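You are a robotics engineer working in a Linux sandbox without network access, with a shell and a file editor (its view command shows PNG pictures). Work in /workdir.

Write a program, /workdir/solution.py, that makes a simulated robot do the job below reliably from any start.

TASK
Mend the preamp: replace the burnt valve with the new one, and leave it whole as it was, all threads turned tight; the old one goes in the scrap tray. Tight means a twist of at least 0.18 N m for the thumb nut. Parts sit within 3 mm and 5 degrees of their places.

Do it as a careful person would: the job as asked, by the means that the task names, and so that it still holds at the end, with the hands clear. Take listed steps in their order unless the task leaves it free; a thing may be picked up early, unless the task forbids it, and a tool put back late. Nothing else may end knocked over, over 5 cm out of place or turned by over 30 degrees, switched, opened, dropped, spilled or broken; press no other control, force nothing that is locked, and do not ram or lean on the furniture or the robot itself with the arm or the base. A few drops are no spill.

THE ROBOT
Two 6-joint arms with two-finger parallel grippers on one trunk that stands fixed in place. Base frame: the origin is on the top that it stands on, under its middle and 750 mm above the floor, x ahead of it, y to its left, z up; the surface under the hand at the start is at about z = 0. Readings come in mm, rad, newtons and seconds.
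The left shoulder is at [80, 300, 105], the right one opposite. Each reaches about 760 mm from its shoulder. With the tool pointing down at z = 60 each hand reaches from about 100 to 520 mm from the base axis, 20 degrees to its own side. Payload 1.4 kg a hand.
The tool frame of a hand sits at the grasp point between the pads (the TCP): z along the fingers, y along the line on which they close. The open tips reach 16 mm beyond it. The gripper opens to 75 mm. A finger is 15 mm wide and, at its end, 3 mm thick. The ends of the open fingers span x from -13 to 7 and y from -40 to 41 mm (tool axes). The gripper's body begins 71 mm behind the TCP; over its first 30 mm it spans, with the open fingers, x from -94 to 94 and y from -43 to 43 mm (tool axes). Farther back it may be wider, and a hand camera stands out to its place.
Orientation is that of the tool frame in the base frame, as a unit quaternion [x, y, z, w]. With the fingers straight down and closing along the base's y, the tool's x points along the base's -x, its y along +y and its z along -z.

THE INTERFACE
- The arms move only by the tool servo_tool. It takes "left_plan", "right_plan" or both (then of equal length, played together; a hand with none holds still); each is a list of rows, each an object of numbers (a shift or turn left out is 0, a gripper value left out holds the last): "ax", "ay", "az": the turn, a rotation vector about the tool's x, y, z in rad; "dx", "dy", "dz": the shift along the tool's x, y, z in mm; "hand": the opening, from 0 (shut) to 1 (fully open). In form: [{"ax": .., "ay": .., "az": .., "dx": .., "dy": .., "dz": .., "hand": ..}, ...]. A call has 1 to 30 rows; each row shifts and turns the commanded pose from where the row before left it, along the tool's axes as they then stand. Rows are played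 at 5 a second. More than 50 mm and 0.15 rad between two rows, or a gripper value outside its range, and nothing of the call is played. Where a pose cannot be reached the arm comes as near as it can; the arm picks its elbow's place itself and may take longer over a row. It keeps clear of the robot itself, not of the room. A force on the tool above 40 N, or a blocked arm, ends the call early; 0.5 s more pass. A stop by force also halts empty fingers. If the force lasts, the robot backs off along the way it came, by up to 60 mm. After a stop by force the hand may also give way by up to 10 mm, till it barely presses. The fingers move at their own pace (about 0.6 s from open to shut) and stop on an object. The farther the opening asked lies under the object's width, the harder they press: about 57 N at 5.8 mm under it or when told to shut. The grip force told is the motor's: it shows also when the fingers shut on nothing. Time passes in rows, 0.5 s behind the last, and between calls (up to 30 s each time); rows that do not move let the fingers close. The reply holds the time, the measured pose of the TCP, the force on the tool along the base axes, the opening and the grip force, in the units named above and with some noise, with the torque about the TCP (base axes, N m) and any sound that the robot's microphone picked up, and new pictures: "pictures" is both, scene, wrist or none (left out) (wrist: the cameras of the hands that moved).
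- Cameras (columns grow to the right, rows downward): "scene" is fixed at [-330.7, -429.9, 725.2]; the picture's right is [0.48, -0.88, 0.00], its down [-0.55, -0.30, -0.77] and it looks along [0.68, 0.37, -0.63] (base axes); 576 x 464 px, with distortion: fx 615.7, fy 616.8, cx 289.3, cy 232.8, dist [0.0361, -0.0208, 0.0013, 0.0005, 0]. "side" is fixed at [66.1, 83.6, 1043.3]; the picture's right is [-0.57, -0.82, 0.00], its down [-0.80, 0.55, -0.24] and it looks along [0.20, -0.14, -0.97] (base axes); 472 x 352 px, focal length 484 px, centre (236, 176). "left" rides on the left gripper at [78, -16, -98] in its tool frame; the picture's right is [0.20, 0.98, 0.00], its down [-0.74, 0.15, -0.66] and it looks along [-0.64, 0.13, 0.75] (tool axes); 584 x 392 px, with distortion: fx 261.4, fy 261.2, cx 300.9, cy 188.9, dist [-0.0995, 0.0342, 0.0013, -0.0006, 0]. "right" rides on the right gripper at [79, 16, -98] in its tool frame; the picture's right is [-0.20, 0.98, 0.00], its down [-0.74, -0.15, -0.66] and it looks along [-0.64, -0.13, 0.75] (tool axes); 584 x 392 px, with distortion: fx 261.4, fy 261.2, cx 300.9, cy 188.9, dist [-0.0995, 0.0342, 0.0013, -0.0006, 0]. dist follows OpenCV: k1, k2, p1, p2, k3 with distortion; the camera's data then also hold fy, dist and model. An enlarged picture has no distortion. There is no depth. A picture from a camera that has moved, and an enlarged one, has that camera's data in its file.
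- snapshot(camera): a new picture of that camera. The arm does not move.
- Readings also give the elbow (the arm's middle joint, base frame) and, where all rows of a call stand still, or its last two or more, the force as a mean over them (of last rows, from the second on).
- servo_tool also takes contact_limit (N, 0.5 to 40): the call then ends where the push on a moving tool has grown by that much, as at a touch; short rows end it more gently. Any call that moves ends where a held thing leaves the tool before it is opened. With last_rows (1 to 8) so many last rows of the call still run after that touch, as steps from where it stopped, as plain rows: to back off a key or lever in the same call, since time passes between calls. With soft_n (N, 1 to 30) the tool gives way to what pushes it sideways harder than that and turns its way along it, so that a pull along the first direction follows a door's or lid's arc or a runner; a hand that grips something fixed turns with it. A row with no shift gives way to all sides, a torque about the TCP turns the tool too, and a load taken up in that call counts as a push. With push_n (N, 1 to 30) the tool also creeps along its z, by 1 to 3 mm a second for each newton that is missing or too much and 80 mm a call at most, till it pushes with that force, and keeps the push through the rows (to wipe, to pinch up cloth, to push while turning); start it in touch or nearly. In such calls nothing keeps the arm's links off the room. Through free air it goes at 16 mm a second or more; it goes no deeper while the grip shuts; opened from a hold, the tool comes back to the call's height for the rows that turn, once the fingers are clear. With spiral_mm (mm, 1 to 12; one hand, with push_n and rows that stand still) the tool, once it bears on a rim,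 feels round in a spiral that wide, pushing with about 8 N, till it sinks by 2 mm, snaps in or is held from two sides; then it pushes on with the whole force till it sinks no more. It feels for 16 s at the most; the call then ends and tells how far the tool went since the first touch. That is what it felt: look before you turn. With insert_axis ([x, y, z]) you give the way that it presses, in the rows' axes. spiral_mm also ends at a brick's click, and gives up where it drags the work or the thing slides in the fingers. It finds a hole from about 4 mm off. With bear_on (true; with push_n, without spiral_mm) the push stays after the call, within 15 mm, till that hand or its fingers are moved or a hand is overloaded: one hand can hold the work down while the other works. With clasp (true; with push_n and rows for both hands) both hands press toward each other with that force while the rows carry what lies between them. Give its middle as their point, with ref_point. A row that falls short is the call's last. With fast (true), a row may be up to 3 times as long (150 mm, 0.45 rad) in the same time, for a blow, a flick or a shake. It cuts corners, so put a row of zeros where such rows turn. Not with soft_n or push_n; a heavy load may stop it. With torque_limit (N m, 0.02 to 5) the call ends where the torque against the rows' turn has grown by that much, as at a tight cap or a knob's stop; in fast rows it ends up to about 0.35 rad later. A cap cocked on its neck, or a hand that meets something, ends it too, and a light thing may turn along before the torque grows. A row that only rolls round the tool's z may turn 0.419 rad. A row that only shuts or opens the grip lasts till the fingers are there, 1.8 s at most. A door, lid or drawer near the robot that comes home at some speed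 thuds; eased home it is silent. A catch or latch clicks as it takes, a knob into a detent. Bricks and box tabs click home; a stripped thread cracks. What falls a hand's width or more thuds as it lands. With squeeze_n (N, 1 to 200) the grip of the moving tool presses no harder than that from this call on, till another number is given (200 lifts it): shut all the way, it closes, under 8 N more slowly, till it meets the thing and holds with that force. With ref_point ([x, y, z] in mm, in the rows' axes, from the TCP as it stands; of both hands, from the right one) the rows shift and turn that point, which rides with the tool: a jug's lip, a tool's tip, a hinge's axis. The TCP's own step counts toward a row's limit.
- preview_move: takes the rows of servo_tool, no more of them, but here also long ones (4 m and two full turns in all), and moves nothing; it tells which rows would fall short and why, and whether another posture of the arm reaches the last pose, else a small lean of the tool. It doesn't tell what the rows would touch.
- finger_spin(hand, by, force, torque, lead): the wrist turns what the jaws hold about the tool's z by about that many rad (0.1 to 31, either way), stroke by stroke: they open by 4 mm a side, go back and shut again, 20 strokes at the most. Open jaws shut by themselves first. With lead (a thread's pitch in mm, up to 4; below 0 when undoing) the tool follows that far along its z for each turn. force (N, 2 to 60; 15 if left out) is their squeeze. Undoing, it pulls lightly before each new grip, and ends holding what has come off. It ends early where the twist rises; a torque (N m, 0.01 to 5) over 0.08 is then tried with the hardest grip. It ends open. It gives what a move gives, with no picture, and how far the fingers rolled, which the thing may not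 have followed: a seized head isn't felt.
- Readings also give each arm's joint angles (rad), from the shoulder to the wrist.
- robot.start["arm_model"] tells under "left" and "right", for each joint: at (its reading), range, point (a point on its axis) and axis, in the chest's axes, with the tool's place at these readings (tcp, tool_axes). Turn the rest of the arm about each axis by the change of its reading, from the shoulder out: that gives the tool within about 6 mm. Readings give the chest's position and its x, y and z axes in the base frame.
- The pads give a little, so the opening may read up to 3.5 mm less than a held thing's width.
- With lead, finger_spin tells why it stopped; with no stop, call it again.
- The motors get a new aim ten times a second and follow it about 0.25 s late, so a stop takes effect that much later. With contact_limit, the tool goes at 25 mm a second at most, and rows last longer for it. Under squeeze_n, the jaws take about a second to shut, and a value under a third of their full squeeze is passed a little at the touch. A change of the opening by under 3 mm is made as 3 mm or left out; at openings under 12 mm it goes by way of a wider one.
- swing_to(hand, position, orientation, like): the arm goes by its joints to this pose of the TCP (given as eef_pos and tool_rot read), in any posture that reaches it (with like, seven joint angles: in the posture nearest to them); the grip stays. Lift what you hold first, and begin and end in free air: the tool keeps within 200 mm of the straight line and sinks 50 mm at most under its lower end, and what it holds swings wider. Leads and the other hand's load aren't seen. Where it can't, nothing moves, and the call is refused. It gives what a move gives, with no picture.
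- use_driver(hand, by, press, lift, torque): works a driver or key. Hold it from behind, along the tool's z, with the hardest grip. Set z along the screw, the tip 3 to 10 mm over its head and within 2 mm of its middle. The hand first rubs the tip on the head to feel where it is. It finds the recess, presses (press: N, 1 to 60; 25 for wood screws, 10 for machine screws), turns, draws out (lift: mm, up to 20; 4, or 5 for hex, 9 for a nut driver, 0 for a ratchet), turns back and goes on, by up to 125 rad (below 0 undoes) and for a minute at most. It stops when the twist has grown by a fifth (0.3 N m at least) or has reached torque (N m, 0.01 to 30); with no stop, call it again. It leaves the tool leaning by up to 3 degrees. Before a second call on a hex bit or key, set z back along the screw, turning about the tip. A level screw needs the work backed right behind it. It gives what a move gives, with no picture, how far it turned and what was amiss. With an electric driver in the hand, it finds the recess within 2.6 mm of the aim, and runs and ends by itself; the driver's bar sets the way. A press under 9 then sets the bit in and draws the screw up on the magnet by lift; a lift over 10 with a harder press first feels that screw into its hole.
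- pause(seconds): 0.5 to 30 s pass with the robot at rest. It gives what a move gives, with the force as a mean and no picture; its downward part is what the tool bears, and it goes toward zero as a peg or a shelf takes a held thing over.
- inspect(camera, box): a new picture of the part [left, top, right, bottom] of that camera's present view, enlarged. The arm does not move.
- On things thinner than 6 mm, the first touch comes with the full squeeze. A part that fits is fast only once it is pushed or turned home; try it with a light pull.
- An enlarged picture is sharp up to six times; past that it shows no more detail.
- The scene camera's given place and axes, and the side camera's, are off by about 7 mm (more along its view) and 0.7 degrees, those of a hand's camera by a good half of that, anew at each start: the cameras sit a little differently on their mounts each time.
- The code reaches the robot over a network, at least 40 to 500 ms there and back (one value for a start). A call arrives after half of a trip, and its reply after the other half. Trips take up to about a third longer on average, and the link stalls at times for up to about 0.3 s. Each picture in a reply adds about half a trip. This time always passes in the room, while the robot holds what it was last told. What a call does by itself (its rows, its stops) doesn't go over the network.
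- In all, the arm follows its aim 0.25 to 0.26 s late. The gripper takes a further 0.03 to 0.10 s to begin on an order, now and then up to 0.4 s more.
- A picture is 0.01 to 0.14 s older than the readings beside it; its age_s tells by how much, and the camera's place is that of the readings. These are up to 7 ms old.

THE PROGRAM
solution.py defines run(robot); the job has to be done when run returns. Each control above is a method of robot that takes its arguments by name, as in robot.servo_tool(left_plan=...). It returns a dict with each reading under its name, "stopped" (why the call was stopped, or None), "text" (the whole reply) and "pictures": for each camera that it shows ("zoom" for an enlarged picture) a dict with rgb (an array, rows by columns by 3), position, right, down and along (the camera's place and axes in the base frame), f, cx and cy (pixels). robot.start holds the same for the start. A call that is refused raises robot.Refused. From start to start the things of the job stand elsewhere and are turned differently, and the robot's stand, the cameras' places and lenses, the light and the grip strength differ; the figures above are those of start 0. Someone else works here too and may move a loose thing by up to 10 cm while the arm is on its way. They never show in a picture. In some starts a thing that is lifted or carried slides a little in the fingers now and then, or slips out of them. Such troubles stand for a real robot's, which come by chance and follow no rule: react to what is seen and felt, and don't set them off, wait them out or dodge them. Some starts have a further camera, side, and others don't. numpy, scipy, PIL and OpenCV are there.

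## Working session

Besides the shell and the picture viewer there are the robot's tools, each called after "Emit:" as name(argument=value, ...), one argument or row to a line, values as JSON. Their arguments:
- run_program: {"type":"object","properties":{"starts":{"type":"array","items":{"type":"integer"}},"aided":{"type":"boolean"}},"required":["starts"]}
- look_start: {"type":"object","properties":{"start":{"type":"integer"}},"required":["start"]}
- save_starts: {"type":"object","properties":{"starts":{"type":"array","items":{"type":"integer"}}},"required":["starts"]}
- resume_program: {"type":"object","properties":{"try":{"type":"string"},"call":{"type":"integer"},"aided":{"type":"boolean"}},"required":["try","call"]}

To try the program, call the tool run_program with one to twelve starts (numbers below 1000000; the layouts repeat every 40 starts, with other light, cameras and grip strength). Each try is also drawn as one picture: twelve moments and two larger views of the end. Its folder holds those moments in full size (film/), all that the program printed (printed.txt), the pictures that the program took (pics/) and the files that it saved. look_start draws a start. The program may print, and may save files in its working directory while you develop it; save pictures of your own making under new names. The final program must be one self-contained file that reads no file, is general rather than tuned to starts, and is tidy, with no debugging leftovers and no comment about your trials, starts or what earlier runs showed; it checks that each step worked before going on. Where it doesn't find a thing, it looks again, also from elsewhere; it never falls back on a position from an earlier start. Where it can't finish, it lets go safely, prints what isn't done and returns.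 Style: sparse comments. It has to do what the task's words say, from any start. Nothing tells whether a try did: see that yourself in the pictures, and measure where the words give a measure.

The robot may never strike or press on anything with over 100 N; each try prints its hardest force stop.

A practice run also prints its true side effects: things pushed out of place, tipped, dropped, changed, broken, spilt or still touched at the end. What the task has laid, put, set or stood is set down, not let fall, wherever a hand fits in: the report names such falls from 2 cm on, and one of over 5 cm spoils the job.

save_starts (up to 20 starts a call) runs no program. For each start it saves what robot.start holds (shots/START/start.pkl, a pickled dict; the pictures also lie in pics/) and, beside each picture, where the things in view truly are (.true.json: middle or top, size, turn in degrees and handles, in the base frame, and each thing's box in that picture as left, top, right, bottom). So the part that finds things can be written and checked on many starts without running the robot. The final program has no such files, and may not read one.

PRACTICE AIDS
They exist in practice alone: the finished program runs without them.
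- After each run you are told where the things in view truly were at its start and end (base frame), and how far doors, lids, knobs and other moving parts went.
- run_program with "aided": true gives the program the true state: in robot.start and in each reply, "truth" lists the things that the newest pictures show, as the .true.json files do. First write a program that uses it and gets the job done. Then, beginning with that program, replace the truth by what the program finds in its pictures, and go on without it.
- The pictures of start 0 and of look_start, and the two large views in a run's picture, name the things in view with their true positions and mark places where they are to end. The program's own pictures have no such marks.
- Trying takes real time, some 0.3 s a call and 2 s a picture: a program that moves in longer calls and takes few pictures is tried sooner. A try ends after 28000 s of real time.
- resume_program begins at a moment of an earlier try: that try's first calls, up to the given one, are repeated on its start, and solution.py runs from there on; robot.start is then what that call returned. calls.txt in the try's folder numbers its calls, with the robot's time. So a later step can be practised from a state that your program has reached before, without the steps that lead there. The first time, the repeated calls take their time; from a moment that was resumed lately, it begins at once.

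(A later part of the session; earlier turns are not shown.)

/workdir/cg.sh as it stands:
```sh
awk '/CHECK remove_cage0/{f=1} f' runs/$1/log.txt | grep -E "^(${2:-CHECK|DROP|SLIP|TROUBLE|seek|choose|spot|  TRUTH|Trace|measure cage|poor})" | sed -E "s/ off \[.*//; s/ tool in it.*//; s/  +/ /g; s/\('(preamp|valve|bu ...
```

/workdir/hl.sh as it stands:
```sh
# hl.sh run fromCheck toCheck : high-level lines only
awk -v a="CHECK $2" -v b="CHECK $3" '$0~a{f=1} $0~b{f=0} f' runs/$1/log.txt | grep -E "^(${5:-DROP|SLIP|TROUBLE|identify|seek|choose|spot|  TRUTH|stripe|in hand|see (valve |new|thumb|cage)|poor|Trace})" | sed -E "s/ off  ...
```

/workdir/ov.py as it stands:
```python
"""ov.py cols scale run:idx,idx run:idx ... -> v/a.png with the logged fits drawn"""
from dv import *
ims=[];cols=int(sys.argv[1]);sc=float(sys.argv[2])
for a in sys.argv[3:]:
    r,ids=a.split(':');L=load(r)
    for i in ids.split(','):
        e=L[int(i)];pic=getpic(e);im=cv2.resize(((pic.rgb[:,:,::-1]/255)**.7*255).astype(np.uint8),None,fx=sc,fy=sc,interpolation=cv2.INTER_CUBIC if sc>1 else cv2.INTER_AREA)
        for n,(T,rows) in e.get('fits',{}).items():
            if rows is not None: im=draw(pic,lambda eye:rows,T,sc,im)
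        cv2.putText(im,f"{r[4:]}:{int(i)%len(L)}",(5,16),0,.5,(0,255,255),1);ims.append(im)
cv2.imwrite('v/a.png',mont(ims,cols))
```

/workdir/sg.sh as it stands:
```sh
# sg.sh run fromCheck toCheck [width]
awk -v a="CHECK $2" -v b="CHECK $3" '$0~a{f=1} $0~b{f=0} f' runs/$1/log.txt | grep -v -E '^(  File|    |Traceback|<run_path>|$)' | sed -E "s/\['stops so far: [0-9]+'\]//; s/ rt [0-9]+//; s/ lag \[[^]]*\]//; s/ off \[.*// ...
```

Emit:
run_program(
  starts=[5,101,102,103,107,111,114,116,117,119],
  aided=true,
)

```text
start 5: the program ran to its end; ended at 648 s after 303 calls; force stops 0; side effects: none; picture: runs/025_start5/film.png
truly, at the start (base frame, mm): preamp middle [227.0, -157.0, 64.0], turned -87.0 degrees; valve cage middle [225.0, -117.0, 75.0], turned -87.0 degrees; valve middle [285.0, 207.0, 42.0], turned -66.0 degrees; thumb nut middle [222.0, -56.0, 121.0], turned -87.0 degrees; thumb nut middle [228.0, -178.0, 121.0], turned -87.0 degrees; scrap tray inside top [300.0, -368.0, 4.0], turned -90.0 degrees; green plug middle [452.0, 309.0, 7.0], turned -90.0 degrees; red lead middle [334.0, 329.0, 4.0]; green plug middle [452.0, 349.0, 7.0], turned -90.0 degrees; blue lead middle [334.0, 389.0, 4.0]; valve holder middle [285.0, 207.0, 10.0], turned -66.0 degrees; red plug middle [242.0, 309.0, 7.0], turned -90.0 degrees; green lead middle [545.0, 329.0, 4.0]; red plug middle [242.0, 349.0, 7.0], turned -90.0 degrees; blue plug middle [242.0, 369.0, 7.0], turned -90.0 degrees; yellow lead middle [334.0, 449.0, 4.0]
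truly, at the end (base frame, mm): preamp middle [227.0, -157.0, 64.0], turned -87.0 degrees; valve cage middle [262.0, 56.0, 39.0], turned -148.0 degrees; valve middle [224.0, -91.0, 73.0], turned -87.0 degrees; valve middle [247.0, 135.0, 15.0], turned 1.0 degrees; thumb nut middle [97.0, -120.0, 8.0], turned -138.0 degrees; thumb nut middle [180.0, 87.0, 14.0], turned -104.0 degrees; burnt valve middle [305.0, -365.0, 20.0], turned 75.0 degrees; scrap tray inside top [300.0, -368.0, 4.0], turned -90.0 degrees; red plug middle [242.0, 349.0, 7.0], turned -90.0 degrees; blue plug middle [242.0, 369.0, 7.0], turned -90.0 degrees; scrap tray middle [300.0, -368.0, 15.0], turned -90.0 degrees; red plug middle [242.0, 309.0, 7.0], turned -90.0 degrees; blue plug middle [242.0, 409.0, 7.0], turned -90.0 degrees; red lead middle [334.0, 329.0, 4.0]; blue lead middle [334.0, 389.0, 4.0]; white plug middle [242.0, -461.0, 7.0], turned -90.0 degrees
{'nut0': 50, 'laid': 206, 'tight1': 63, 'plugged': 66}
Stopped, because the new valve cannot be found. Not done: plugging in the new valve; putting the cage back; tightening the second nut; tightening the first nut.

start 101: the program ran to its end; ended at 669 s after 304 calls; force stops 0; side effects: none; picture: runs/025_start101/film.png
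truly, at the start (base frame, mm): preamp middle [263.0, -155.0, 64.0], turned -94.0 degrees; valve cage middle [266.0, -115.0, 75.0], turned -94.0 degrees; valve middle [267.0, -90.0, 73.0], turned -94.0 degrees; valve middle [283.0, 202.0, 42.0], turned -97.0 degrees; thumb nut middle [270.0, -55.0, 121.0], turned -94.0 degrees; thumb nut middle [262.0, -176.0, 121.0], turned -94.0 degrees; burnt valve middle [264.0, -141.0, 73.0], turned -94.0 degrees; scrap tray inside top [305.0, -370.0, 4.0], turned -90.0 degrees; green plug middle [452.0, 309.0, 7.0], turned -90.0 degrees; red lead middle [334.0, 329.0, 4.0]; green plug middle [452.0, 349.0, 7.0], turned -90.0 degrees; blue lead middle [334.0, 389.0, 4.0]; scrap tray middle [305.0, -370.0, 15.0], turned -90.0 degrees; valve holder middle [283.0, 202.0, 10.0], turned -97.0 degrees; red plug middle [242.0, 309.0, 7.0], turned -90.0 degrees; green lead middle [545.0, 329.0, 4.0]
truly, at the end (base frame, mm): preamp middle [263.0, -155.0, 64.0], turned -94.0 degrees; valve cage middle [174.0, 56.0, 39.0], turned -168.0 degrees; valve middle [267.0, -90.0, 73.0], turned -94.0 degrees; valve middle [283.0, 202.0, 42.0], turned -97.0 degrees; thumb nut middle [129.0, -46.0, 8.0], turned -102.0 degrees; thumb nut middle [129.0, -109.0, 8.0], turned -82.0 degrees; burnt valve middle [264.0, -141.0, 75.0], turned -94.0 degrees; scrap tray inside top [305.0, -370.0, 4.0], turned -90.0 degrees; red plug middle [242.0, 349.0, 7.0], turned -90.0 degrees; blue plug middle [242.0, 369.0, 7.0], turned -90.0 degrees; red plug middle [242.0, 309.0, 7.0], turned -90.0 degrees; scrap tray middle [305.0, -370.0, 15.0], turned -90.0 degrees; blue plug middle [242.0, 409.0, 7.0], turned -90.0 degrees; red lead middle [334.0, 329.0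, 4.0]; yellow plug middle [242.0, 429.0, 7.0], turned -90.0 degrees; blue lead middle [334.0, 389.0, 4.0]
{'nut0': 97, 'open': 23, 'tight1': 198, 'cage': 35}
Stopped, because the valve cannot be found. Not done: putting the burnt valve in the tray; plugging in the new valve; putting the cage back; tightening the second nut; tightening the first nut.

start 102: the program ran to its end; ended at 1404 s after 711 calls; force stops 1, the hardest at 40 N; side effects: none; picture: runs/025_start102/film.png
truly, at the start (base frame, mm): preamp middle [261.0, -148.0, 64.0], turned -76.0 degrees; valve cage middle [251.0, -109.0, 75.0], turned -76.0 degrees; valve middle [245.0, -84.0, 73.0], turned -76.0 degrees; valve middle [277.0, 214.0, 42.0], turned -64.0 degrees; thumb nut middle [236.0, -50.0, 121.0], turned -76.0 degrees; thumb nut middle [266.0, -169.0, 121.0], turned -76.0 degrees; burnt valve middle [258.0, -135.0, 73.0], turned -76.0 degrees; scrap tray inside top [283.0, -373.0, 4.0], turned -87.0 degrees; green plug middle [452.0, 309.0, 7.0], turned -90.0 degrees; red lead middle [334.0, 329.0, 4.0]; green plug middle [452.0, 349.0, 7.0], turned -90.0 degrees; blue lead middle [334.0, 389.0, 4.0]; valve holder middle [277.0, 214.0, 10.0], turned -64.0 degrees; scrap tray middle [283.0, -373.0, 15.0], turned -87.0 degrees; red plug middle [242.0, 309.0, 7.0], turned -90.0 degrees; red plug middle [242.0, 349.0, 7.0], turned -90.0 degrees
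truly, at the end (base frame, mm): preamp middle [261.0, -148.0, 64.0], turned -76.0 degrees; valve cage middle [252.0, -109.0, 75.0], turned -76.0 degrees; valve middle [245.0, -84.0, 73.0], turned -76.0 degrees; valve middle [258.0, -135.0, 73.0], turned -76.0 degrees; thumb nut middle [236.0, -50.0, 121.0], turned -126.0 degrees; thumb nut middle [266.0, -169.0, 121.0], turned -52.0 degrees; burnt valve middle [287.0, -375.0, 19.0], turned -70.0 degrees; scrap tray inside top [283.0, -373.0, 4.0], turned -87.0 degrees; red plug middle [242.0, 349.0, 7.0], turned -90.0 degrees; blue plug middle [242.0, 369.0, 7.0], turned -90.0 degrees; red plug middle [242.0, 309.0, 7.0], turned -90.0 degrees; scrap tray middle [283.0, -373.0, 15.0], turned -87.0 degrees; blue plug middle [242.0, 409.0, 7.0], turned -90.0 degrees; red lead middle [334.0, 329.0, 4.0]; blue lead middle [334.0, 389.0, 4.0]; white plug middle [242.0, -461.0, 7.0], turned -90.0 degrees
{'nut0': 98, 'laid': 106, 'caged': 55, 'cage': 91}
The preamp is mended.

start 103: the program ran to its end; ended at 1317 s after 694 calls; force stops 0; side effects: none; picture: runs/025_start103/film.png
truly, at the start (base frame, mm): preamp middle [237.0, -142.0, 64.0], turned -94.0 degrees; valve cage middle [240.0, -102.0, 75.0], turned -94.0 degrees; valve middle [241.0, -76.0, 73.0], turned -94.0 degrees; valve middle [280.0, 189.0, 42.0], turned -113.0 degrees; thumb nut middle [244.0, -41.0, 121.0], turned -94.0 degrees; thumb nut middle [236.0, -163.0, 121.0], turned -94.0 degrees; burnt valve middle [238.0, -128.0, 73.0], turned -94.0 degrees; scrap tray inside top [284.0, -363.0, 4.0], turned -82.0 degrees; green plug middle [452.0, 309.0, 7.0], turned -90.0 degrees; red lead middle [334.0, 329.0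, 4.0]; green plug middle [452.0, 349.0, 7.0], turned -90.0 degrees; blue lead middle [334.0, 389.0, 4.0]; scrap tray middle [284.0, -363.0, 15.0], turned -82.0 degrees; red plug middle [242.0, 309.0, 7.0], turned -90.0 degrees; valve holder middle [280.0, 189.0, 10.0], turned -113.0 degrees; red plug middle [242.0, 349.0, 7.0], turned -90.0 degrees
truly, at the end (base frame, mm): preamp middle [237.0, -142.0, 64.0], turned -94.0 degrees; valve cage middle [241.0, -101.0, 75.0], turned -94.0 degrees; valve middle [242.0, -76.0, 73.0], turned -94.0 degrees; valve middle [238.0, -128.0, 73.0], turned -95.0 degrees; thumb nut middle [244.0, -41.0, 121.0], turned -62.0 degrees; thumb nut middle [236.0, -163.0, 121.0], turned 116.0 degrees; burnt valve middle [287.0, -361.0, 19.0], turned 84.0 degrees; scrap tray inside top [284.0, -363.0, 4.0], turned -82.0 degrees; red plug middle [242.0, 349.0, 7.0], turned -90.0 degrees; blue plug middle [242.0, 369.0, 7.0], turned -90.0 degrees; red plug middle [242.0, 309.0, 7.0], turned -90.0 degrees; scrap tray middle [284.0, -363.0, 15.0], turned -82.0 degrees; blue plug middle [242.0, 409.0, 7.0], turned -90.0 degrees; red lead middle [334.0, 329.0, 4.0]; yellow plug middle [242.0, 429.0, 7.0], turned -90.0 degrees; blue lead middle [334.0, 389.0, 4.0]
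{'nut0': 6, 'laid': 41, 'caged': 214}
The preamp is mended.

start 107: the program ran to its end; ended at 1114 s after 584 calls; force stops 0; side effects: none; picture: runs/025_start107/film.png
truly, at the start (base frame, mm): preamp middle [256.0, -142.0, 64.0], turned -93.0 degrees; valve cage middle [259.0, -102.0, 75.0], turned -93.0 degrees; valve middle [281.0, 239.0, 42.0], turned -78.0 degrees; thumb nut middle [262.0, -41.0, 121.0], turned -93.0 degrees; thumb nut middle [255.0, -163.0, 121.0], turned -93.0 degrees; scrap tray inside top [262.0, -364.0, 4.0], turned -100.0 degrees; green plug middle [452.0, 309.0, 7.0], turned -90.0 degrees; red lead middle [334.0, 329.0, 4.0]; green plug middle [452.0, 349.0, 7.0], turned -90.0 degrees; blue lead middle [334.0, 389.0, 4.0]; valve holder middle [281.0, 239.0, 10.0], turned -78.0 degrees; red plug middle [242.0, 309.0, 7.0], turned -90.0 degrees; green lead middle [545.0, 329.0, 4.0]; scrap tray middle [262.0, -364.0, 15.0], turned -100.0 degrees; red plug middle [242.0, 349.0, 7.0], turned -90.0 degrees; blue plug middle [242.0, 369.0, 7.0], turned -90.0 degrees
truly, at the end (base frame, mm): preamp middle [256.0, -142.0, 64.0], turned -93.0 degrees; valve cage middle [259.0, -101.0, 75.0], turned -93.0 degrees; valve middle [260.0, -76.0, 73.0], turned -93.0 degrees; valve middle [257.0, -127.0, 75.0], turned -90.0 degrees; thumb nut middle [262.0, -41.0, 121.0], turned -86.0 degrees; thumb nut middle [255.0, -163.0, 121.0], turned -14.0 degrees; burnt valve middle [266.0, -365.0, 19.0], turned 64.0 degrees; scrap tray inside top [262.0, -364.0, 4.0], turned -100.0 degrees; red plug middle [242.0, 349.0, 7.0], turned -90.0 degrees; scrap tray middle [262.0, -364.0, 15.0], turned -100.0 degrees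; blue plug middle [242.0, 369.0, 7.0], turned -90.0 degrees; red plug middle [242.0, 309.0, 7.0], turned -90.0 degrees; blue plug middle [242.0, 409.0, 7.0], turned -90.0 degrees; red lead middle [334.0, 329.0, 4.0]; blue lead middle [334.0, 389.0, 4.0]; valve holder middle [280.0, 239.0, 10.0], turned -78.0 degrees
{'nut0': 93, 'laid': 20, 'tight1': 204, 'plugged': 71}
The preamp is mended.

start 111: the program ran to its end; ended at 1548 s after 809 calls; force stops 0; side effects: none; picture: runs/025_start111/film.png
truly, at the start (base frame, mm): preamp middle [259.0, -146.0, 64.0], turned -76.0 degrees; valve cage middle [249.0, -107.0, 75.0], turned -76.0 degrees; valve middle [319.0, 218.0, 42.0], turned -92.0 degrees; thumb nut middle [235.0, -47.0, 121.0], turned -76.0 degrees; thumb nut middle [264.0, -166.0, 121.0], turned -76.0 degrees; scrap tray inside top [280.0, -374.0, 4.0], turned -91.0 degrees; green plug middle [452.0, 309.0, 7.0], turned -90.0 degrees; red lead middle [334.0, 329.0, 4.0]; green plug middle [452.0, 349.0, 7.0], turned -90.0 degrees; valve holder middle [319.0, 218.0, 10.0], turned -92.0 degrees; blue lead middle [334.0, 389.0, 4.0]; scrap tray middle [280.0, -374.0, 15.0], turned -91.0 degrees; red plug middle [242.0, 309.0, 7.0], turned -90.0 degrees; green lead middle [545.0, 329.0, 4.0]; red plug middle [242.0, 349.0, 7.0], turned -90.0 degrees; blue plug middle [242.0, 369.0, 7.0], turned -90.0 degrees
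truly, at the end (base frame, mm): preamp middle [259.0, -145.0, 64.0], turned -76.0 degrees; valve cage middle [249.0, -107.0, 75.0], turned -76.0 degrees; valve middle [243.0, -81.0, 73.0], turned -76.0 degrees; valve middle [255.0, -132.0, 73.0], turned -76.0 degrees; thumb nut middle [235.0, -47.0, 121.0], turned -165.0 degrees; thumb nut middle [264.0, -166.0, 121.0], turned -61.0 degrees; burnt valve middle [283.0, -377.0, 19.0], turned -82.0 degrees; scrap tray inside top [280.0, -374.0, 4.0], turned -91.0 degrees; red plug middle [242.0, 349.0, 7.0], turned -90.0 degrees; blue plug middle [242.0, 369.0, 7.0], turned -90.0 degrees; scrap tray middle [280.0, -374.0, 15.0], turned -91.0 degrees; red plug middle [242.0, 309.0, 7.0], turned -90.0 degrees; red lead middle [334.0, 329.0, 4.0]; blue plug middle [242.0, 409.0, 7.0], turned -90.0 degrees; blue lead middle [334.0, 389.0, 4.0]; yellow plug middle [242.0, 429.0, 7.0], turned -90.0 degrees
{'nut0': 198, 'laid': 132, 'caged': 71}
The preamp is mended.

start 114: the program ran to its end; ended at 1327 s after 666 calls; force stops 0; side effects: none; picture: runs/025_start114/film.png
truly, at the start (base frame, mm): preamp middle [244.0, -140.0, 64.0], turned -103.0 degrees; valve cage middle [253.0, -101.0, 75.0], turned -103.0 degrees; valve middle [259.0, -76.0, 73.0], turned -103.0 degrees; valve middle [290.0, 238.0, 42.0], turned -88.0 degrees; thumb nut middle [267.0, -42.0, 121.0], turned -103.0 degrees; thumb nut middle [239.0, -160.0, 121.0], turned -103.0 degrees; burnt valve middle [247.0, -126.0, 73.0], turned -103.0 degrees; scrap tray inside top [296.0, -373.0, 4.0], turned -88.0 degrees; green plug middle [452.0, 309.0, 7.0], turned -90.0 degrees; red lead middle [334.0, 329.0, 4.0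]; green plug middle [452.0, 349.0, 7.0], turned -90.0 degrees; blue lead middle [334.0, 389.0, 4.0]; valve holder middle [290.0, 238.0, 10.0], turned -88.0 degrees; scrap tray middle [296.0, -373.0, 15.0], turned -88.0 degrees; red plug middle [242.0, 309.0, 7.0], turned -90.0 degrees; green lead middle [545.0, 329.0, 4.0]
truly, at the end (base frame, mm): preamp middle [244.0, -140.0, 64.0], turned -103.0 degrees; valve cage middle [254.0, -101.0, 75.0], turned -103.0 degrees; valve middle [259.0, -76.0, 73.0], turned -103.0 degrees; valve middle [247.0, -126.0, 73.0], turned -104.0 degrees; thumb nut middle [267.0, -42.0, 121.0], turned -90.0 degrees; thumb nut middle [194.0, 162.0, 8.0], turned 164.0 degrees; burnt valve middle [298.0, -373.0, 19.0], turned 76.0 degrees; scrap tray inside top [296.0, -373.0, 4.0], turned -88.0 degrees; red plug middle [242.0, 349.0, 7.0], turned -90.0 degrees; blue plug middle [242.0, 369.0, 7.0], turned -90.0 degrees; red plug middle [242.0, 309.0, 7.0], turned -90.0 degrees; scrap tray middle [296.0, -373.0, 15.0], turned -88.0 degrees; blue plug middle [242.0, 409.0, 7.0], turned -90.0 degrees; red lead middle [334.0, 329.0, 4.0]; blue lead middle [334.0, 389.0, 4.0]; yellow plug middle [242.0, 429.0, 7.0], turned -90.0 degrees
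{'nut0': 55, 'laid': 201, 'tight1': 237, 'cage': 21}
Stopped, because the right arm is stopped on its way. Not done: tightening the first nut.

start 116: the program ran to its end; ended at 1199 s after 575 calls; force stops 0; side effects: none; picture: runs/025_start116/film.png
truly, at the start (base frame, mm): preamp middle [245.0, -157.0, 64.0], turned -86.0 degrees; valve cage middle [242.0, -117.0, 75.0], turned -86.0 degrees; valve middle [282.0, 219.0, 42.0], turned -85.0 degrees; thumb nut middle [238.0, -56.0, 121.0], turned -86.0 degrees; thumb nut middle [247.0, -178.0, 121.0], turned -86.0 degrees; scrap tray inside top [300.0, -368.0, 4.0], turned -90.0 degrees; green plug middle [452.0, 309.0, 7.0], turned -90.0 degrees; red lead middle [334.0, 329.0, 4.0]; green plug middle [452.0, 349.0, 7.0], turned -90.0 degrees; blue lead middle [334.0, 389.0, 4.0]; scrap tray middle [300.0, -368.0, 15.0], turned -90.0 degrees; valve holder middle [282.0, 219.0, 10.0], turned -85.0 degrees; red plug middle [242.0, 309.0, 7.0], turned -90.0 degrees; green lead middle [545.0, 329.0, 4.0]; red plug middle [242.0, 349.0, 7.0], turned -90.0 degrees; blue plug middle [242.0, 369.0, 7.0], turned -90.0 degrees
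truly, at the end (base frame, mm): preamp middle [245.0, -157.0, 64.0], turned -86.0 degrees; valve cage middle [242.0, -116.0, 75.0], turned -85.0 degrees; valve middle [240.0, -91.0, 73.0], turned -86.0 degrees; valve middle [244.0, -143.0, 73.0], turned -86.0 degrees; thumb nut middle [237.0, -56.0, 121.0], turned -78.0 degrees; thumb nut middle [247.0, -178.0, 121.0], turned -24.0 degrees; burnt valve middle [307.0, -369.0, 19.0], turned -88.0 degrees; scrap tray inside top [300.0, -368.0, 4.0], turned -90.0 degrees; red plug middle [242.0, 349.0, 7.0], turned -90.0 degrees; blue plug middle [242.0, 369.0, 7.0], turned -90.0 degrees; red plug middle [242.0, 309.0, 7.0], turned -90.0 degrees; scrap tray middle [300.0, -368.0, 15.0], turned -90.0 degrees; blue plug middle [242.0, 409.0, 7.0], turned -90.0 degrees; red lead middle [334.0, 329.0, 4.0]; yellow plug middle [242.0, 429.0, 7.0], turned -90.0 degrees; blue lead middle [334.0, 389.0, 4.0]
{'nut0': 90, 'open': 163, 'caged': 65}
The preamp is mended.

start 117: the program ran to its end; ended at 1357 s after 698 calls; force stops 0; side effects: none; picture: runs/025_start117/film.png
truly, at the start (base frame, mm): preamp middle [233.0, -149.0, 64.0], turned -84.0 degrees; valve cage middle [229.0, -110.0, 75.0], turned -84.0 degrees; valve middle [278.0, 232.0, 42.0], turned -67.0 degrees; thumb nut middle [222.0, -49.0, 121.0], turned -84.0 degrees; thumb nut middle [236.0, -170.0, 121.0], turned -84.0 degrees; scrap tray inside top [312.0, -371.0, 4.0], turned -86.0 degrees; green plug middle [452.0, 309.0, 7.0], turned -90.0 degrees; red lead middle [334.0, 329.0, 4.0]; green plug middle [452.0, 349.0, 7.0], turned -90.0 degrees; blue lead middle [334.0, 389.0, 4.0]; scrap tray middle [312.0,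 -371.0, 15.0], turned -86.0 degrees; valve holder middle [278.0, 232.0, 10.0], turned -67.0 degrees; red plug middle [242.0, 309.0, 7.0], turned -90.0 degrees; green lead middle [545.0, 329.0, 4.0]; red plug middle [242.0, 349.0, 7.0], turned -90.0 degrees; blue plug middle [242.0, 369.0, 7.0], turned -90.0 degrees
truly, at the end (base frame, mm): preamp middle [233.0, -149.0, 64.0], turned -84.0 degrees; valve cage middle [230.0, -109.0, 75.0], turned -84.0 degrees; valve middle [226.0, -84.0, 73.0], turned -84.0 degrees; valve middle [232.0, -135.0, 73.0], turned -84.0 degrees; thumb nut middle [222.0, -49.0, 121.0], turned -33.0 degrees; thumb nut middle [236.0, -170.0, 121.0], turned -75.0 degrees; burnt valve middle [313.0, -371.0, 19.0], turned -70.0 degrees; scrap tray inside top [312.0, -371.0, 4.0], turned -86.0 degrees; red plug middle [242.0, 349.0, 7.0], turned -90.0 degrees; blue plug middle [242.0, 369.0, 7.0], turned -90.0 degrees; red plug middle [242.0, 309.0, 7.0], turned -90.0 degrees; scrap tray middle [312.0, -371.0, 15.0], turned -86.0 degrees; blue plug middle [242.0, 409.0, 7.0], turned -90.0 degrees; red lead middle [334.0, 329.0, 4.0]; yellow plug middle [242.0, 429.0, 7.0], turned -90.0 degrees; blue lead middle [334.0, 389.0, 4.0]
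{'nut1': 198, 'laid': 74, 'caged': 172, 'cage': 10}
The preamp is mended.

start 119: the program ran to its end; ended at 1338 s after 672 calls; force stops 0; side effects: none; picture: runs/025_start119/film.png
truly, at the start (base frame, mm): preamp middle [282.0, -161.0, 64.0], turned -90.0 degrees; valve cage middle [282.0, -121.0, 75.0], turned -90.0 degrees; valve middle [282.0, -95.0, 73.0], turned -90.0 degrees; valve middle [315.0, 189.0, 42.0], turned -106.0 degrees; thumb nut middle [281.0, -60.0, 121.0], turned -90.0 degrees; thumb nut middle [282.0, -182.0, 121.0], turned -90.0 degrees; burnt valve middle [282.0, -147.0, 73.0], turned -90.0 degrees; scrap tray inside top [300.0, -368.0, 4.0], turned -90.0 degrees; green plug middle [452.0, 309.0, 7.0], turned -90.0 degrees; red lead middle [334.0, 329.0, 4.0]; green plug middle [452.0, 349.0, 7.0], turned -90.0 degrees; blue lead middle [334.0, 389.0, 4.0]; scrap tray middle [300.0, -368.0, 15.0], turned -90.0 degrees; valve holder middle [315.0, 189.0, 10.0], turned -106.0 degrees; red plug middle [242.0, 309.0, 7.0], turned -90.0 degrees; green lead middle [545.0, 329.0, 4.0]
truly, at the end (base frame, mm): preamp middle [282.0, -161.0, 64.0], turned -90.0 degrees; valve cage middle [282.0, -121.0, 75.0], turned -90.0 degrees; valve middle [281.0, -95.0, 73.0], turned -90.0 degrees; valve middle [282.0, -147.0, 73.0], turned -90.0 degrees; thumb nut middle [281.0, -60.0, 121.0], turned -85.0 degrees; thumb nut middle [282.0, -182.0, 121.0], turned -126.0 degrees; burnt valve middle [303.0, -367.0, 19.0], turned 74.0 degrees; scrap tray inside top [300.0, -368.0, 4.0], turned -90.0 degrees; red plug middle [242.0, 349.0, 7.0], turned -90.0 degrees; blue plug middle [242.0, 369.0, 7.0], turned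 -90.0 degrees; red plug middle [242.0, 309.0, 7.0], turned -90.0 degrees; scrap tray middle [300.0, -368.0, 15.0], turned -90.0 degrees; blue plug middle [242.0, 409.0, 7.0], turned -90.0 degrees; red lead middle [334.0, 329.0, 4.0]; blue lead middle [334.0, 389.0, 4.0]; white plug middle [242.0, -461.0, 7.0], turned -90.0 degrees
{'nut0': 16, 'laid': 87, 'tight1': 237}
The preamp is mended.
```

```bash
cd /workdir; echo == 107; sh sg.sh 025_start107 laid plugged 190 | grep -vE "^(miss|travel|settle|vantage)" | sed -E "s/ off \[.*//; s/ tool in it.*//; s/  +/ /g" | tail -32 | cut -c1-170
```

```text
== 107
 263 left_=8 t 513.3 [215.3 -61.8 199.8] F [-0.1 0.5 -1.6] T [ 0.03 0. -0.01] w 27.4 32.9 
scan ['0.93/236', '0.47/121', '0.29/49', '0.57/146', '0.27/53', '0.40/93']
seek preamp left 75 0.93 236 [ 247.62 -148.23 -0. ] -94.36316624790389
 265 left_=8 t 517.7 [217.4 -62.1 197.6] F [ 0.8 -0.9 -0.5] T [ 0. -0.03 0.01] w 27.4 32.6 
see preamp left 76 0.90 171 [ 248.92 -146.53 0. ] -93.98
 267 left_=7 t 520.5 [ 248.5 -123.1 138. ] F [ 1.4 -2.6 -0.2] T [ 0.07 -0.01 0.01] w 27.4 33.0 
see preamp left 77 0.90 131 [ 250.1 -145.97 -0. ] -93.83
in hand new valve 78 10 0.98 48 [-7.4 -2.64 48.31] axis [-33.95 0.64]
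 270 left_=1 t 522.3 [ 247.7 -124.5 138.5] F [-0.2 -1.7 1. ] T [0.02 0. 0.03] w 27.4 32.8 
 271 left_=6 t 524.2 [ 248.3 -124.5 117.6] F [-0.5 1.1 -0.9] T [-0.05 0.01 -0.02] w 27.4 32.6 
see preamp left 79 0.89 123 [ 248.64 -146.27 0. ] -94.06
in hand new valve 80 11 0.71 35 [-7.3 -2.73 48.26] axis [-34.1 0.65]
align [-0.5 0.19 1.9 ] [-0.27 0.21 -0.16]
 274 left_=7 t 528.5 [ 246.5 -125.1 107.5] F [ 0.7 -0.5 -0.8] T [ 0.05 0.01 -0.03] w 27.4 33.0 
feel 0 [ 0.46 -0.94 -4.75]
 275 left_=4 t 530.0 [ 247.2 -125.1 101.8] F [-0.4 -0.5 0.2] T [ 0.01 0. -0.01] w 27.4 32.7 
see preamp left 81 0.86 136 [ 247.74 -146.18 0. ] -94.06
 277 left_=16 t 534.7 [ 247.1 -125.3 98.8] F [ 0.9 -1.2 4.2] T [ 0.34 0.12 -0.04] w 27.4 32.6 
see preamp left 82 0.84 134 [ 249.25 -147.71 -0. ] -93.59
 279 left_=16 t 541.2 [ 248.8 -127.9 98.7] F [-0.3 -0.2 3.9] T [ 0.21 0.06 -0.01] w 27.4 33.4 
see preamp left 83 0.85 135 [ 248.11 -145.61 0. ] -94.05
 281 left_=16 t 547.9 [ 247.6 -125.5 99. ] F [-0.6 0. 4.1] T [ 0.22 0.08 -0.01] w 27.4 32.8 
see preamp left 84 0.86 137 [ 247.85 -145.22 0. ] -94.06
 283 left_=22 t 553.4 [ 247. -125.3 98.2] F [-0.8 0. 4.9] T [0.21 0.09 0.03] w 27.4 33.0 
see preamp left 85 0.86 137 [ 247.91 -145.38 -0. ] -94.02
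in hand new valve 86 11 0.71 34 [-7.17 -2.39 48.42] axis [-33.55 1.46]
push 36 [-12. -0.09 50.77] [-0.66 -0.82 0.12]
 286 left_=1 t 555.9 [ 247.4 -125.7 100.3] F [-0.9 1.8 3.1] T [0.2 0.1 0. ] w 27.4 32.2 
 287 left_=1 squee=200 t 557.2 [ 247.3 -125.5 100. ] F [-0.4 -0.2 -0.1] T [0.04 0.02 0.03] w 40.4 0.1 
 288 left_=5 t 558.9 [ 248.4 -126.5 136.4] F [-0.8 -0.3 -1.4] T [-0.04 -0.05 -0.01] w 40.4 0.1 
see preamp left 87 0.91 145 [ 250.28 -146.05 0. ] -93.91
measure new valve 88 0.88 37 [-12.07 0.54 49.46] [-1.53 3.18 0.04]
```

```bash
cd /workdir; echo == 101; sh hl.sh 025_start101 open laid 150 | head -24; echo == 5;  sh hl.sh 025_start5 laid plugged 150 "DROP|SLIP|TROUBLE|identify|seek|choose|spot|  TRUTH|stripe|vantage|Trace" | head -30
```

```text
== 101
choose 0 [0. 0.]
in hand valve 55 64 0.81 39 [ 2.98 -0.2 46.64] axis [-16.97 0.49]
DROP open [ 272. -143. 115.]
TROUBLE Trouble('let go on purpose')
SLIP valve [ 272.26 -141.72 69.08]
 TRUTH [('valve', [267, -90, 73], -94, 0), ('valve', [283, 202, 42], -97, 0), ('thumb nut', [129, -46, 8], -102, 0), ('thumb nut', [129, -109, 8], -82
identify valve 57 0.45 45 [ 267.49 -101.53 46.78] tilt 94 next 0.36/52
identify valve 58 0.00 0 [224.26 6.28 84.32] tilt 0 next 
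identify valve 59 0.56 51 [287.24 -69.36 52.79] tilt 94 next 0.00/0
identify valve 60 0.00 0 [128.26 6.28 79.5 ] tilt 0 next 
identify valve 61 0.62 56 [290.54 -96.38 54.67] tilt 94 next 0.62/48
identify valve 62 0.42 41 [292.49 -70.26 38.99] tilt 94 next 0.00/0
identify valve 64 0.75 77 [ 269.89 -144.55 89.3 ] tilt 0 next 0.54/42
identify valve 65 0.61 78 [273.47 -94.47 89. ] tilt 0 next 0.71/59
identify valve 66 0.00 0 [148.26 -5.72 84.32] tilt 0 next 
identify valve 67 0.73 86 [ 266.2 -150.65 79.96] tilt 0 next 0.46/56
identify valve 68 0.51 65 [ 282.5 -134.39 41.52] tilt 94 next 0.50/53
identify valve 69 0.43 60 [ 288.47 -123.46 44.83] tilt 94 next 0.45/41
identify valve 71 0.00 0 [ 248.26 -161.72 193.5 ] tilt 0 next 
identify valve 72 0.00 0 [288.26 -85.72 84.32] tilt 0 next 
identify valve 73 0.00 0 [160.26 -1.72 84.32] tilt 0 next 
identify valve 74 0.60 59 [275.27 -63.47 35.89] tilt 94 next 0.00/0
identify valve 75 0.00 0 [228.26 -49.72 162.32] tilt 0 next 
identify valve 76 0.40 46 [292.33 -71.55 43.25] tilt 94 next 0.00/0
== 5
stripe 6.4 off axis 15 -0.1
choose 2 [0. 0. 0.]
vantage [250. 60. 193.65] -51.65573899861604 0.4118895624741067
DROP laid [250. 61. 190.]
TROUBLE Trouble('let go on purpose')
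SLIP new valve [245.31 66.93 147.16]
 TRUTH [('valve', [224, -91, 73], -87, 0), ('valve', [247, 135, 15], 1, 95), ('thumb nut', [97, -120, 8], -138, 0), ('thumb nut', [180, 87, 14], -104,
vantage [215. 100. 165.] -52.25204017740254 0.2246676009460654
identify new valve 59 0.84 48 [241.49 -98.07 55.76] tilt 94 next 0.00/0
choose 6 [6.3]
TROUBLE Trouble('the new valve is not where it was')
 TRUTH [('valve', [224, -91, 73], -87, 0), ('valve', [247, 135, 15], 1, 95), ('thumb nut', [97, -120, 8], -138, 0), ('thumb nut', [180, 87, 14], -104,
vantage [250. -60. 165.] -82.18903755623948 0.18982694752726215
identify new valve 62 0.00 0 [109.69 -94.55 48.32] tilt 0 next 
identify new valve 63 0.42 53 [ 246.18 -114.02 159.33] tilt 0 next 0.43/47
identify new valve 64 0.69 46 [ 226.61 -131.83 61.57] tilt 94 next 0.63/43
identify new valve 65 0.64 47 [227.32 -94.3 88.71] tilt 0 next 0.36/44
identify new valve 66 0.00 0 [ 233.69 -182.55 84.32] tilt 0 next 
vantage [215. -20. 165.] -4.169654529172993 0.6034851954203753
identify new valve 67 0.65 61 [ 238.45 -102.85 70.5 ] tilt 0 next 0.54/63
vantage [215. -20. 165.] -64.16965452917299 0.571535247128091
identify new valve 69 0.67 63 [ 227.7 -106.26 76.3 ] tilt 0 next 0.72/44
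identify new valve 70 0.55 51 [ 233.49 -126.79 49.94] tilt 94 next 0.55/42
identify new valve 71 0.75 47 [ 228.32 -106.2 59.38] tilt 94 next 0.49/60
identify new valve 72 0.00 0 [ 265.69 -214.55 115.5 ] tilt 0 next 
identify new valve 73 0.44 43 [203.82 -70.52 135.99] tilt 94 next 0.37/46
vantage [215. -60. 165.] -6.71699304935691 0.36063980793111294
identify new valve 74 0.71 79 [226.21 -99.78 85.76] tilt 0 next 0.63/62
vantage [215. -20. 165.] -4.169654529172993 0.36957678423150375
identify new valve 76 0.78 69 [222.96 -91.46 92.36] tilt 0 next 0.64/42
```

```bash
cd /workdir; sh hl.sh 025_start107 laid plugged 150 "DROP|SLIP|TROUBLE|identify|seek|choose|spot|stripe|holder|in hand|measure|  TRUTH" | head -30; python3 ov.py 3 0.85 025_start107:74,78,80,86,87,88; grep -h -B1 -A0 "snap" runs/023_*/log.txt | grep -v "^--" | cut -c1-170 | sed -E "s/ off \[.*//; s/  +/ /g" | head -8;  grep -h "^push\|measure new valve" runs/02[35]_*/log.txt | awk '{print}' | grep -v "\[ *-\?0\.[0-9]* " | cut -c1-100
```

```text
measure new valve 47 0.85 47 [-0.1 -0.32 20.03] [-0.18 0.04 -0. ]
stripe 3.7 off axis 56 -0.9
choose 2 [0. 0. 0.]
in hand new valve 50 10 0.96 44 [ 0.33 0.1 44.39] axis [-27.87 0.32]
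DROP laid [278. 233. 81.]
TROUBLE Trouble('let go on purpose')
SLIP new valve [278.96 232.2 38.43]
 TRUTH [('valve', [260, -76, 73], -93, 0), ('valve', [280, 239, 42], -78, 0), ('thumb nut', [114, -136, 8], -144, 0), ('thumb nut', [126, -75, 8], -21
identify new valve 52 0.66 65 [269.89 236.19 42.71] tilt 0 next 
identify new valve 53 0.84 85 [273.37 235.88 59.75] tilt 0 next 
measure new valve 55 0.78 43 [272.52 238. 24.32] [-0.45 -0.38 0.09]
stripe 3.7 off axis 53 -81.5
choose 3 [0. 0. 0.]
in hand new valve 58 10 0.85 40 [ 0.09 0.03 45.47] axis [-27.17 0.66]
in hand new valve 59 10 0.98 46 [ 0.08 0.3 45.11] axis [-27.76 0.29]
seek preamp left 60 0.94 323 [ 245.06 -146.33 0. ] -94.25027365318886
in hand new valve 63 10 0.87 41 [-0.34 0.32 44.91] axis [-28.69 0.15]
in hand new valve 65 10 0.77 36 [-0.49 0.29 44.97] axis [-28.7 0.19]
in hand new valve 67 64 0.81 39 [-5.85 -1.96 47.86] axis [-32.42 0.08]
in hand new valve 69 11 0.71 34 [-5.94 -2.1 47.92] axis [-32.56 0.22]
TROUBLE Trouble('the left arm is stopped on its way')
 TRUTH [('valve', [260, -76, 73], -93, 0), ('valve', [254, -121, 162], -91, 1), ('thumb nut', [114, -136, 8], -144, 0), ('thumb nut', [126, -75, 8], -
in hand new valve 74 64 0.78 39 [-8.09 -2.77 49.71] axis [-32.38 0.27]
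seek preamp left 75 0.93 236 [ 247.62 -148.23 -0. ] -94.36316624790389
in hand new valve 78 10 0.98 48 [-7.4 -2.64 48.31] axis [-33.95 0.64]
in hand new valve 80 11 0.71 35 [-7.3 -2.73 48.26] axis [-34.1 0.65]
in hand new valve 86 11 0.71 34 [-7.17 -2.39 48.42] axis [-33.55 1.46]
measure new valve 88 0.88 37 [-12.07 0.54 49.46] [-1.53 3.18 0.04]
see preamp left 54 0.89 154 [ 258.86 -143.23 -0. ] -96.85 tool in it [-14.8 0.32 96.54]
 202 left_=16 t 418.6 rt 529 [ 260.6 -129.1 94.9] F [-0.6 0.9 0.8] T [-0.02 -0.07 -0.03] w 27.4 30.5 lag [ 0.1 0.8 0.7 1. 0.4 -0. ] ['heard: snap']
see preamp left 53 0.88 145 [ 271.97 -152.7 -0. ] -96.86 tool in it [-13.55 0.94 97.23]
 202 left_=16 t 421.1 rt 535 [ 272.9 -139.4 95. ] F [-2.7 2.8 -0.2] T [-0.1 -0.11 0.01] w 27.1 34.9 lag [-0. 0.7 1. 0.5 0.4 0. ] ['heard: snap']
see preamp left 55 0.87 146 [ 294.68 -154.6 -0. ] -98.90 tool in it [-13.67 0.58 96.9 ]
 204 left_=16 t 472.6 rt 577 [ 295.8 -141.4 94.6] F [-1.8 1.8 0.9] T [-0.06 -0.04 -0.04] w 27.3 32.2 lag [-0.1 0.8 0.7 0.8 0.3 -0.1] ['heard: snap']
see preamp left 57 0.87 149 [ 247.77 -138.04 0. ] -89.81 tool in it [-12.78 0.75 97.08]
 211 left_=16 t 416.7 rt 549 [ 249.3 -124.9 95.4] F [-1.1 -0.9 0.8] T [ 0.01 -0.04 -0.1 ] w 27.0 31.6 lag [ 0.1 0.6 1. 0.6 -0. 0.1] ['heard: snap']
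measure new valve 123 0.89 48 [-13.91  -0.28  51.46] [-1.28  0.5  -0.2 ]
measure new valve 88 0.88 37 [-12.07   0.54  49.46] [-1.53  3.18  0.04]
```

View /workdir/v/a.png

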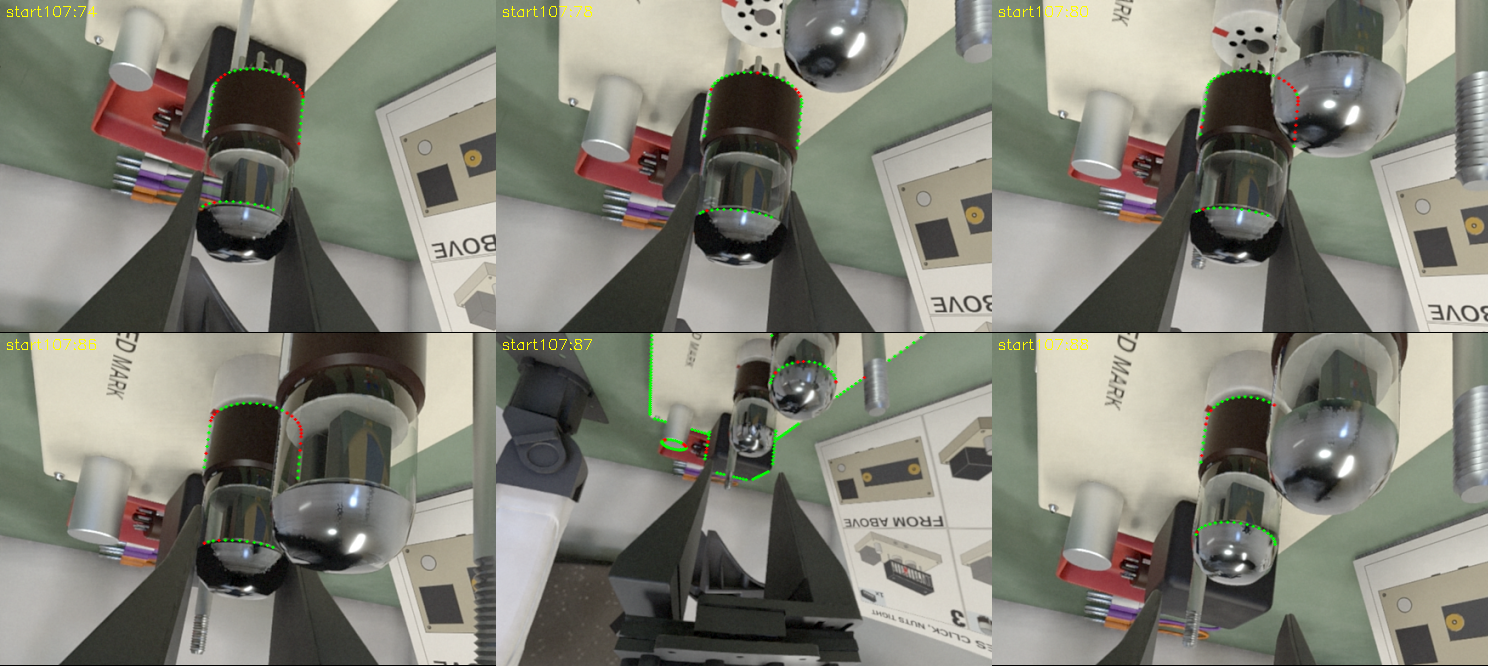

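```bash
cd /workdir; awk '/in hand new valve 63/{f=1} /in hand new valve 74/{f=0} f' runs/025_start107/log.txt | grep -vE "^(miss|travel|vantage|  TRUTH)" | sed -E "s/ off \[.*//; s/ rt [0-9]+//; s/  +/ /g" | cut -c1-200; python3 ov.py 3 0.85 025_start107:55,58,63,65,67,69
```

```text
in hand new valve 63 10 0.87 41 [-0.34 0.32 44.91] axis [-28.69 0.15]
 232 left_=1 t 451.0 [ 249.2 -131.5 135.7] F [ 1. -2.2 1.2] T [ 0.03 -0.01 0.02] w 27.4 33.1 lag [-0.2 -0.8 0.8 -0.6 -0.4 -0. ] 
 233 left_=6 t 452.9 [ 247.9 -131.3 113.7] F [ 0.6 -2.4 0.5] T [ 0.04 0.01 -0.01] w 27.4 33.0 lag [-0. -0.7 0.8 -0.8 -0.4 0.1] 
see preamp left 64 0.89 133 [ 248.7 -145.9 0. ] -94.09 tool in it [-14.05 -1.55 113.77]
in hand new valve 65 10 0.77 36 [-0.49 0.29 44.97] axis [-28.7 0.19]
align [ 0.26 -1.97 -0.2 ] [-0.15 0.24 -0.13]
 236 left_=1 t 455.1 [ 249.6 -130.9 112.3] F [ 0.4 -0.7 -0.4] T [-0.01 0.01 0.04] w 27.4 32.8 lag [-0.3 -0.6 0.3 -0.2 -0.3 -0.3] 
 237 left_=12 t 458.1 [ 249.4 -131. 114. ] F [ 0.8 -0.8 -1.1] T [ 0. 0.03 -0.01] w 27.4 32.3 lag [-0.1 0. 0. -0.2 -0.1 0.2] 
settle 0.8
 238 left_=12 t 461.2 [ 250.3 -131.8 115.7] F [-0.1 0.6 0. ] T [0.02 0.01 0.01] w 27.4 33.1 lag [ 0. 0. 0.3 -0.2 -0. 0. ] 
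settle 1.8
 239 left_=12 t 464.3 [ 250.1 -132.1 115.9] F [ 0.1 -1.2 0.1] T [ 0. -0.02 -0.03] w 27.4 33.0 lag [-0.1 0.1 0.2 0. -0.3 -0.1] 
settle 2.1
see preamp left 66 0.88 129 [ 248.11 -146.35 0. ] -94.15 tool in it [-14.05 0.6 116.01]
in hand new valve 67 64 0.81 39 [-5.85 -1.96 47.86] axis [-32.42 0.08]
align [ 2.41 1.86 -1.17] [-0.85 4.03 0.15]
 242 left_=2 t 467.0 [ 246.6 -126.5 115.8] F [ 1.7 -3.2 0.6] T [ 0.01 -0.07 0.04] w 27.4 32.6 lag [-0.3 -0.8 0.8 -0.7 -0.1 0.1] 
 243 left_=12 t 470.1 [ 247.1 -125.3 115.4] F [ 0. -1. -0.8] T [-0.03 -0.01 0. ] w 27.4 32.4 lag [-0. -0.1 -0.1 -0.2 0. 0.1] 
settle 2.1
 244 left_=12 t 473.1 [ 248.3 -126.9 117. ] F [ 0. -0.8 0.8] T [0. 0.05 0.04] w 27.4 32.9 lag [-0. -0.1 0.1 0.1 -0.2 -0.2] 
settle 1.0
 245 left_=12 t 476.2 [ 247.2 -126.8 116.5] F [-1.2 0.1 -1.1] T [-0.02 -0.03 0.04] w 27.4 32.4 lag [-0. 0.1 -0.2 0.3 0.1 -0.1] 
settle 0.8
see preamp left 68 0.87 122 [ 248.92 -147.07 -0. ] -94.10 tool in it [-19.52 -2.41 117.14]
in hand new valve 69 11 0.71 34 [-5.94 -2.1 47.92] axis [-32.56 0.22]
align [ 0.57 -0.34 0.23] [-0.03 -0.18 -0.02]
 248 left_=6 t 480.2 [ 248.3 -126.4 106.2] F [ 0.9 -0.8 0.7] T [0.06 0.01 0.02] w 27.4 33.0 lag [-0.1 1. 0.2 -0.1 0.3 -0.3] 
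feel 0 [-0.44 0.2 -5.74]
 249 left_=4 t 481.7 [ 248.7 -126.2 100.7] F [ 0.2 -0.3 0.5] T [ 0.05 0.01 -0.01] w 27.4 32.8 lag [-0. 1. 0.3 -0.2 -0.2 -0.1] 
see preamp left 70 0.85 134 [ 248.38 -145.05 -0. ] -94.03 tool in it [-19.98 -1.8 101.11]
 251 left_=16 t 486.0 [ 248. -125. 99.3] F [-0.1 -0.9 4. ] T [ 0.18 0.06 -0.02] w 27.4 32.8 lag [ 0.1 0.6 1. 1. 0.2 -0.1] 
see preamp left 71 0.87 136 [ 248.13 -144.99 0. ] -94.09 tool in it [-19.71 -1.46 99.28]
 253 left_=16 t 490.4 [ 248. -125.1 99.2] F [ 0.5 -1.8 4.4] T [ 0.21 -0.03 0.04] w 27.4 32.9 lag [ 0.1 0.8 0.9 1.5 0.2 -0.1] 
see preamp left 72 0.85 133 [ 248.04 -144.85 0. ] -94.10 tool in it [-19.68 -1.47 99.18]
 255 left_=16 t 496.9 [ 248.1 -125.1 98.3] F [-0.1 1.1 3.4] T [ 0.16 -0.01 0.03] w 27.4 33.1 lag [0.1 0.8 1. 1.7 0.3 0. ] 
see preamp left 73 0.85 133 [ 248.07 -145.24 0. ] -94.18 tool in it [-19.63 -1.45 99.15]
 257 left_=16 t 502.8 [ 247.2 -126.9 99.3] F [-0.2 0.3 5.2] T [ 0.22 0.06 -0.02] w 27.4 32.8 lag [-0. 1. 1. 2.3 0.4 -0.2] stopped in row 11 (left hand): the arm was blocked; the commanded pose is now 
 258 secon=1 t 504.5 [ 246.6 -126.6 99.1] F [-0.3 0.9 3.8] T [ 0.16 0.05 -0.04] w 27.4 32.6 lag [-0.1 0. 0. -0.1 0. 0. ] 
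TROUBLE Trouble('the left arm is stopped on its way')
 259 left_=1 t 505.3 [ 246.6 -126.6 100. ] F [ 1.1 -0.5 3.6] T [0.16 0.01 0.02] w 27.4 32.8 lag [-0.1 0.1 0. -0.1 0. 0. ] 
 260 left_=13 t 508.6 [ 245.5 -123.2 187.4] F [-0.2 1.3 -0.8] T [-0.03 -0.03 -0.01] w 27.4 32.2 lag [-0. -0.6 -1.1 -0.7 0. 0.1] 
```

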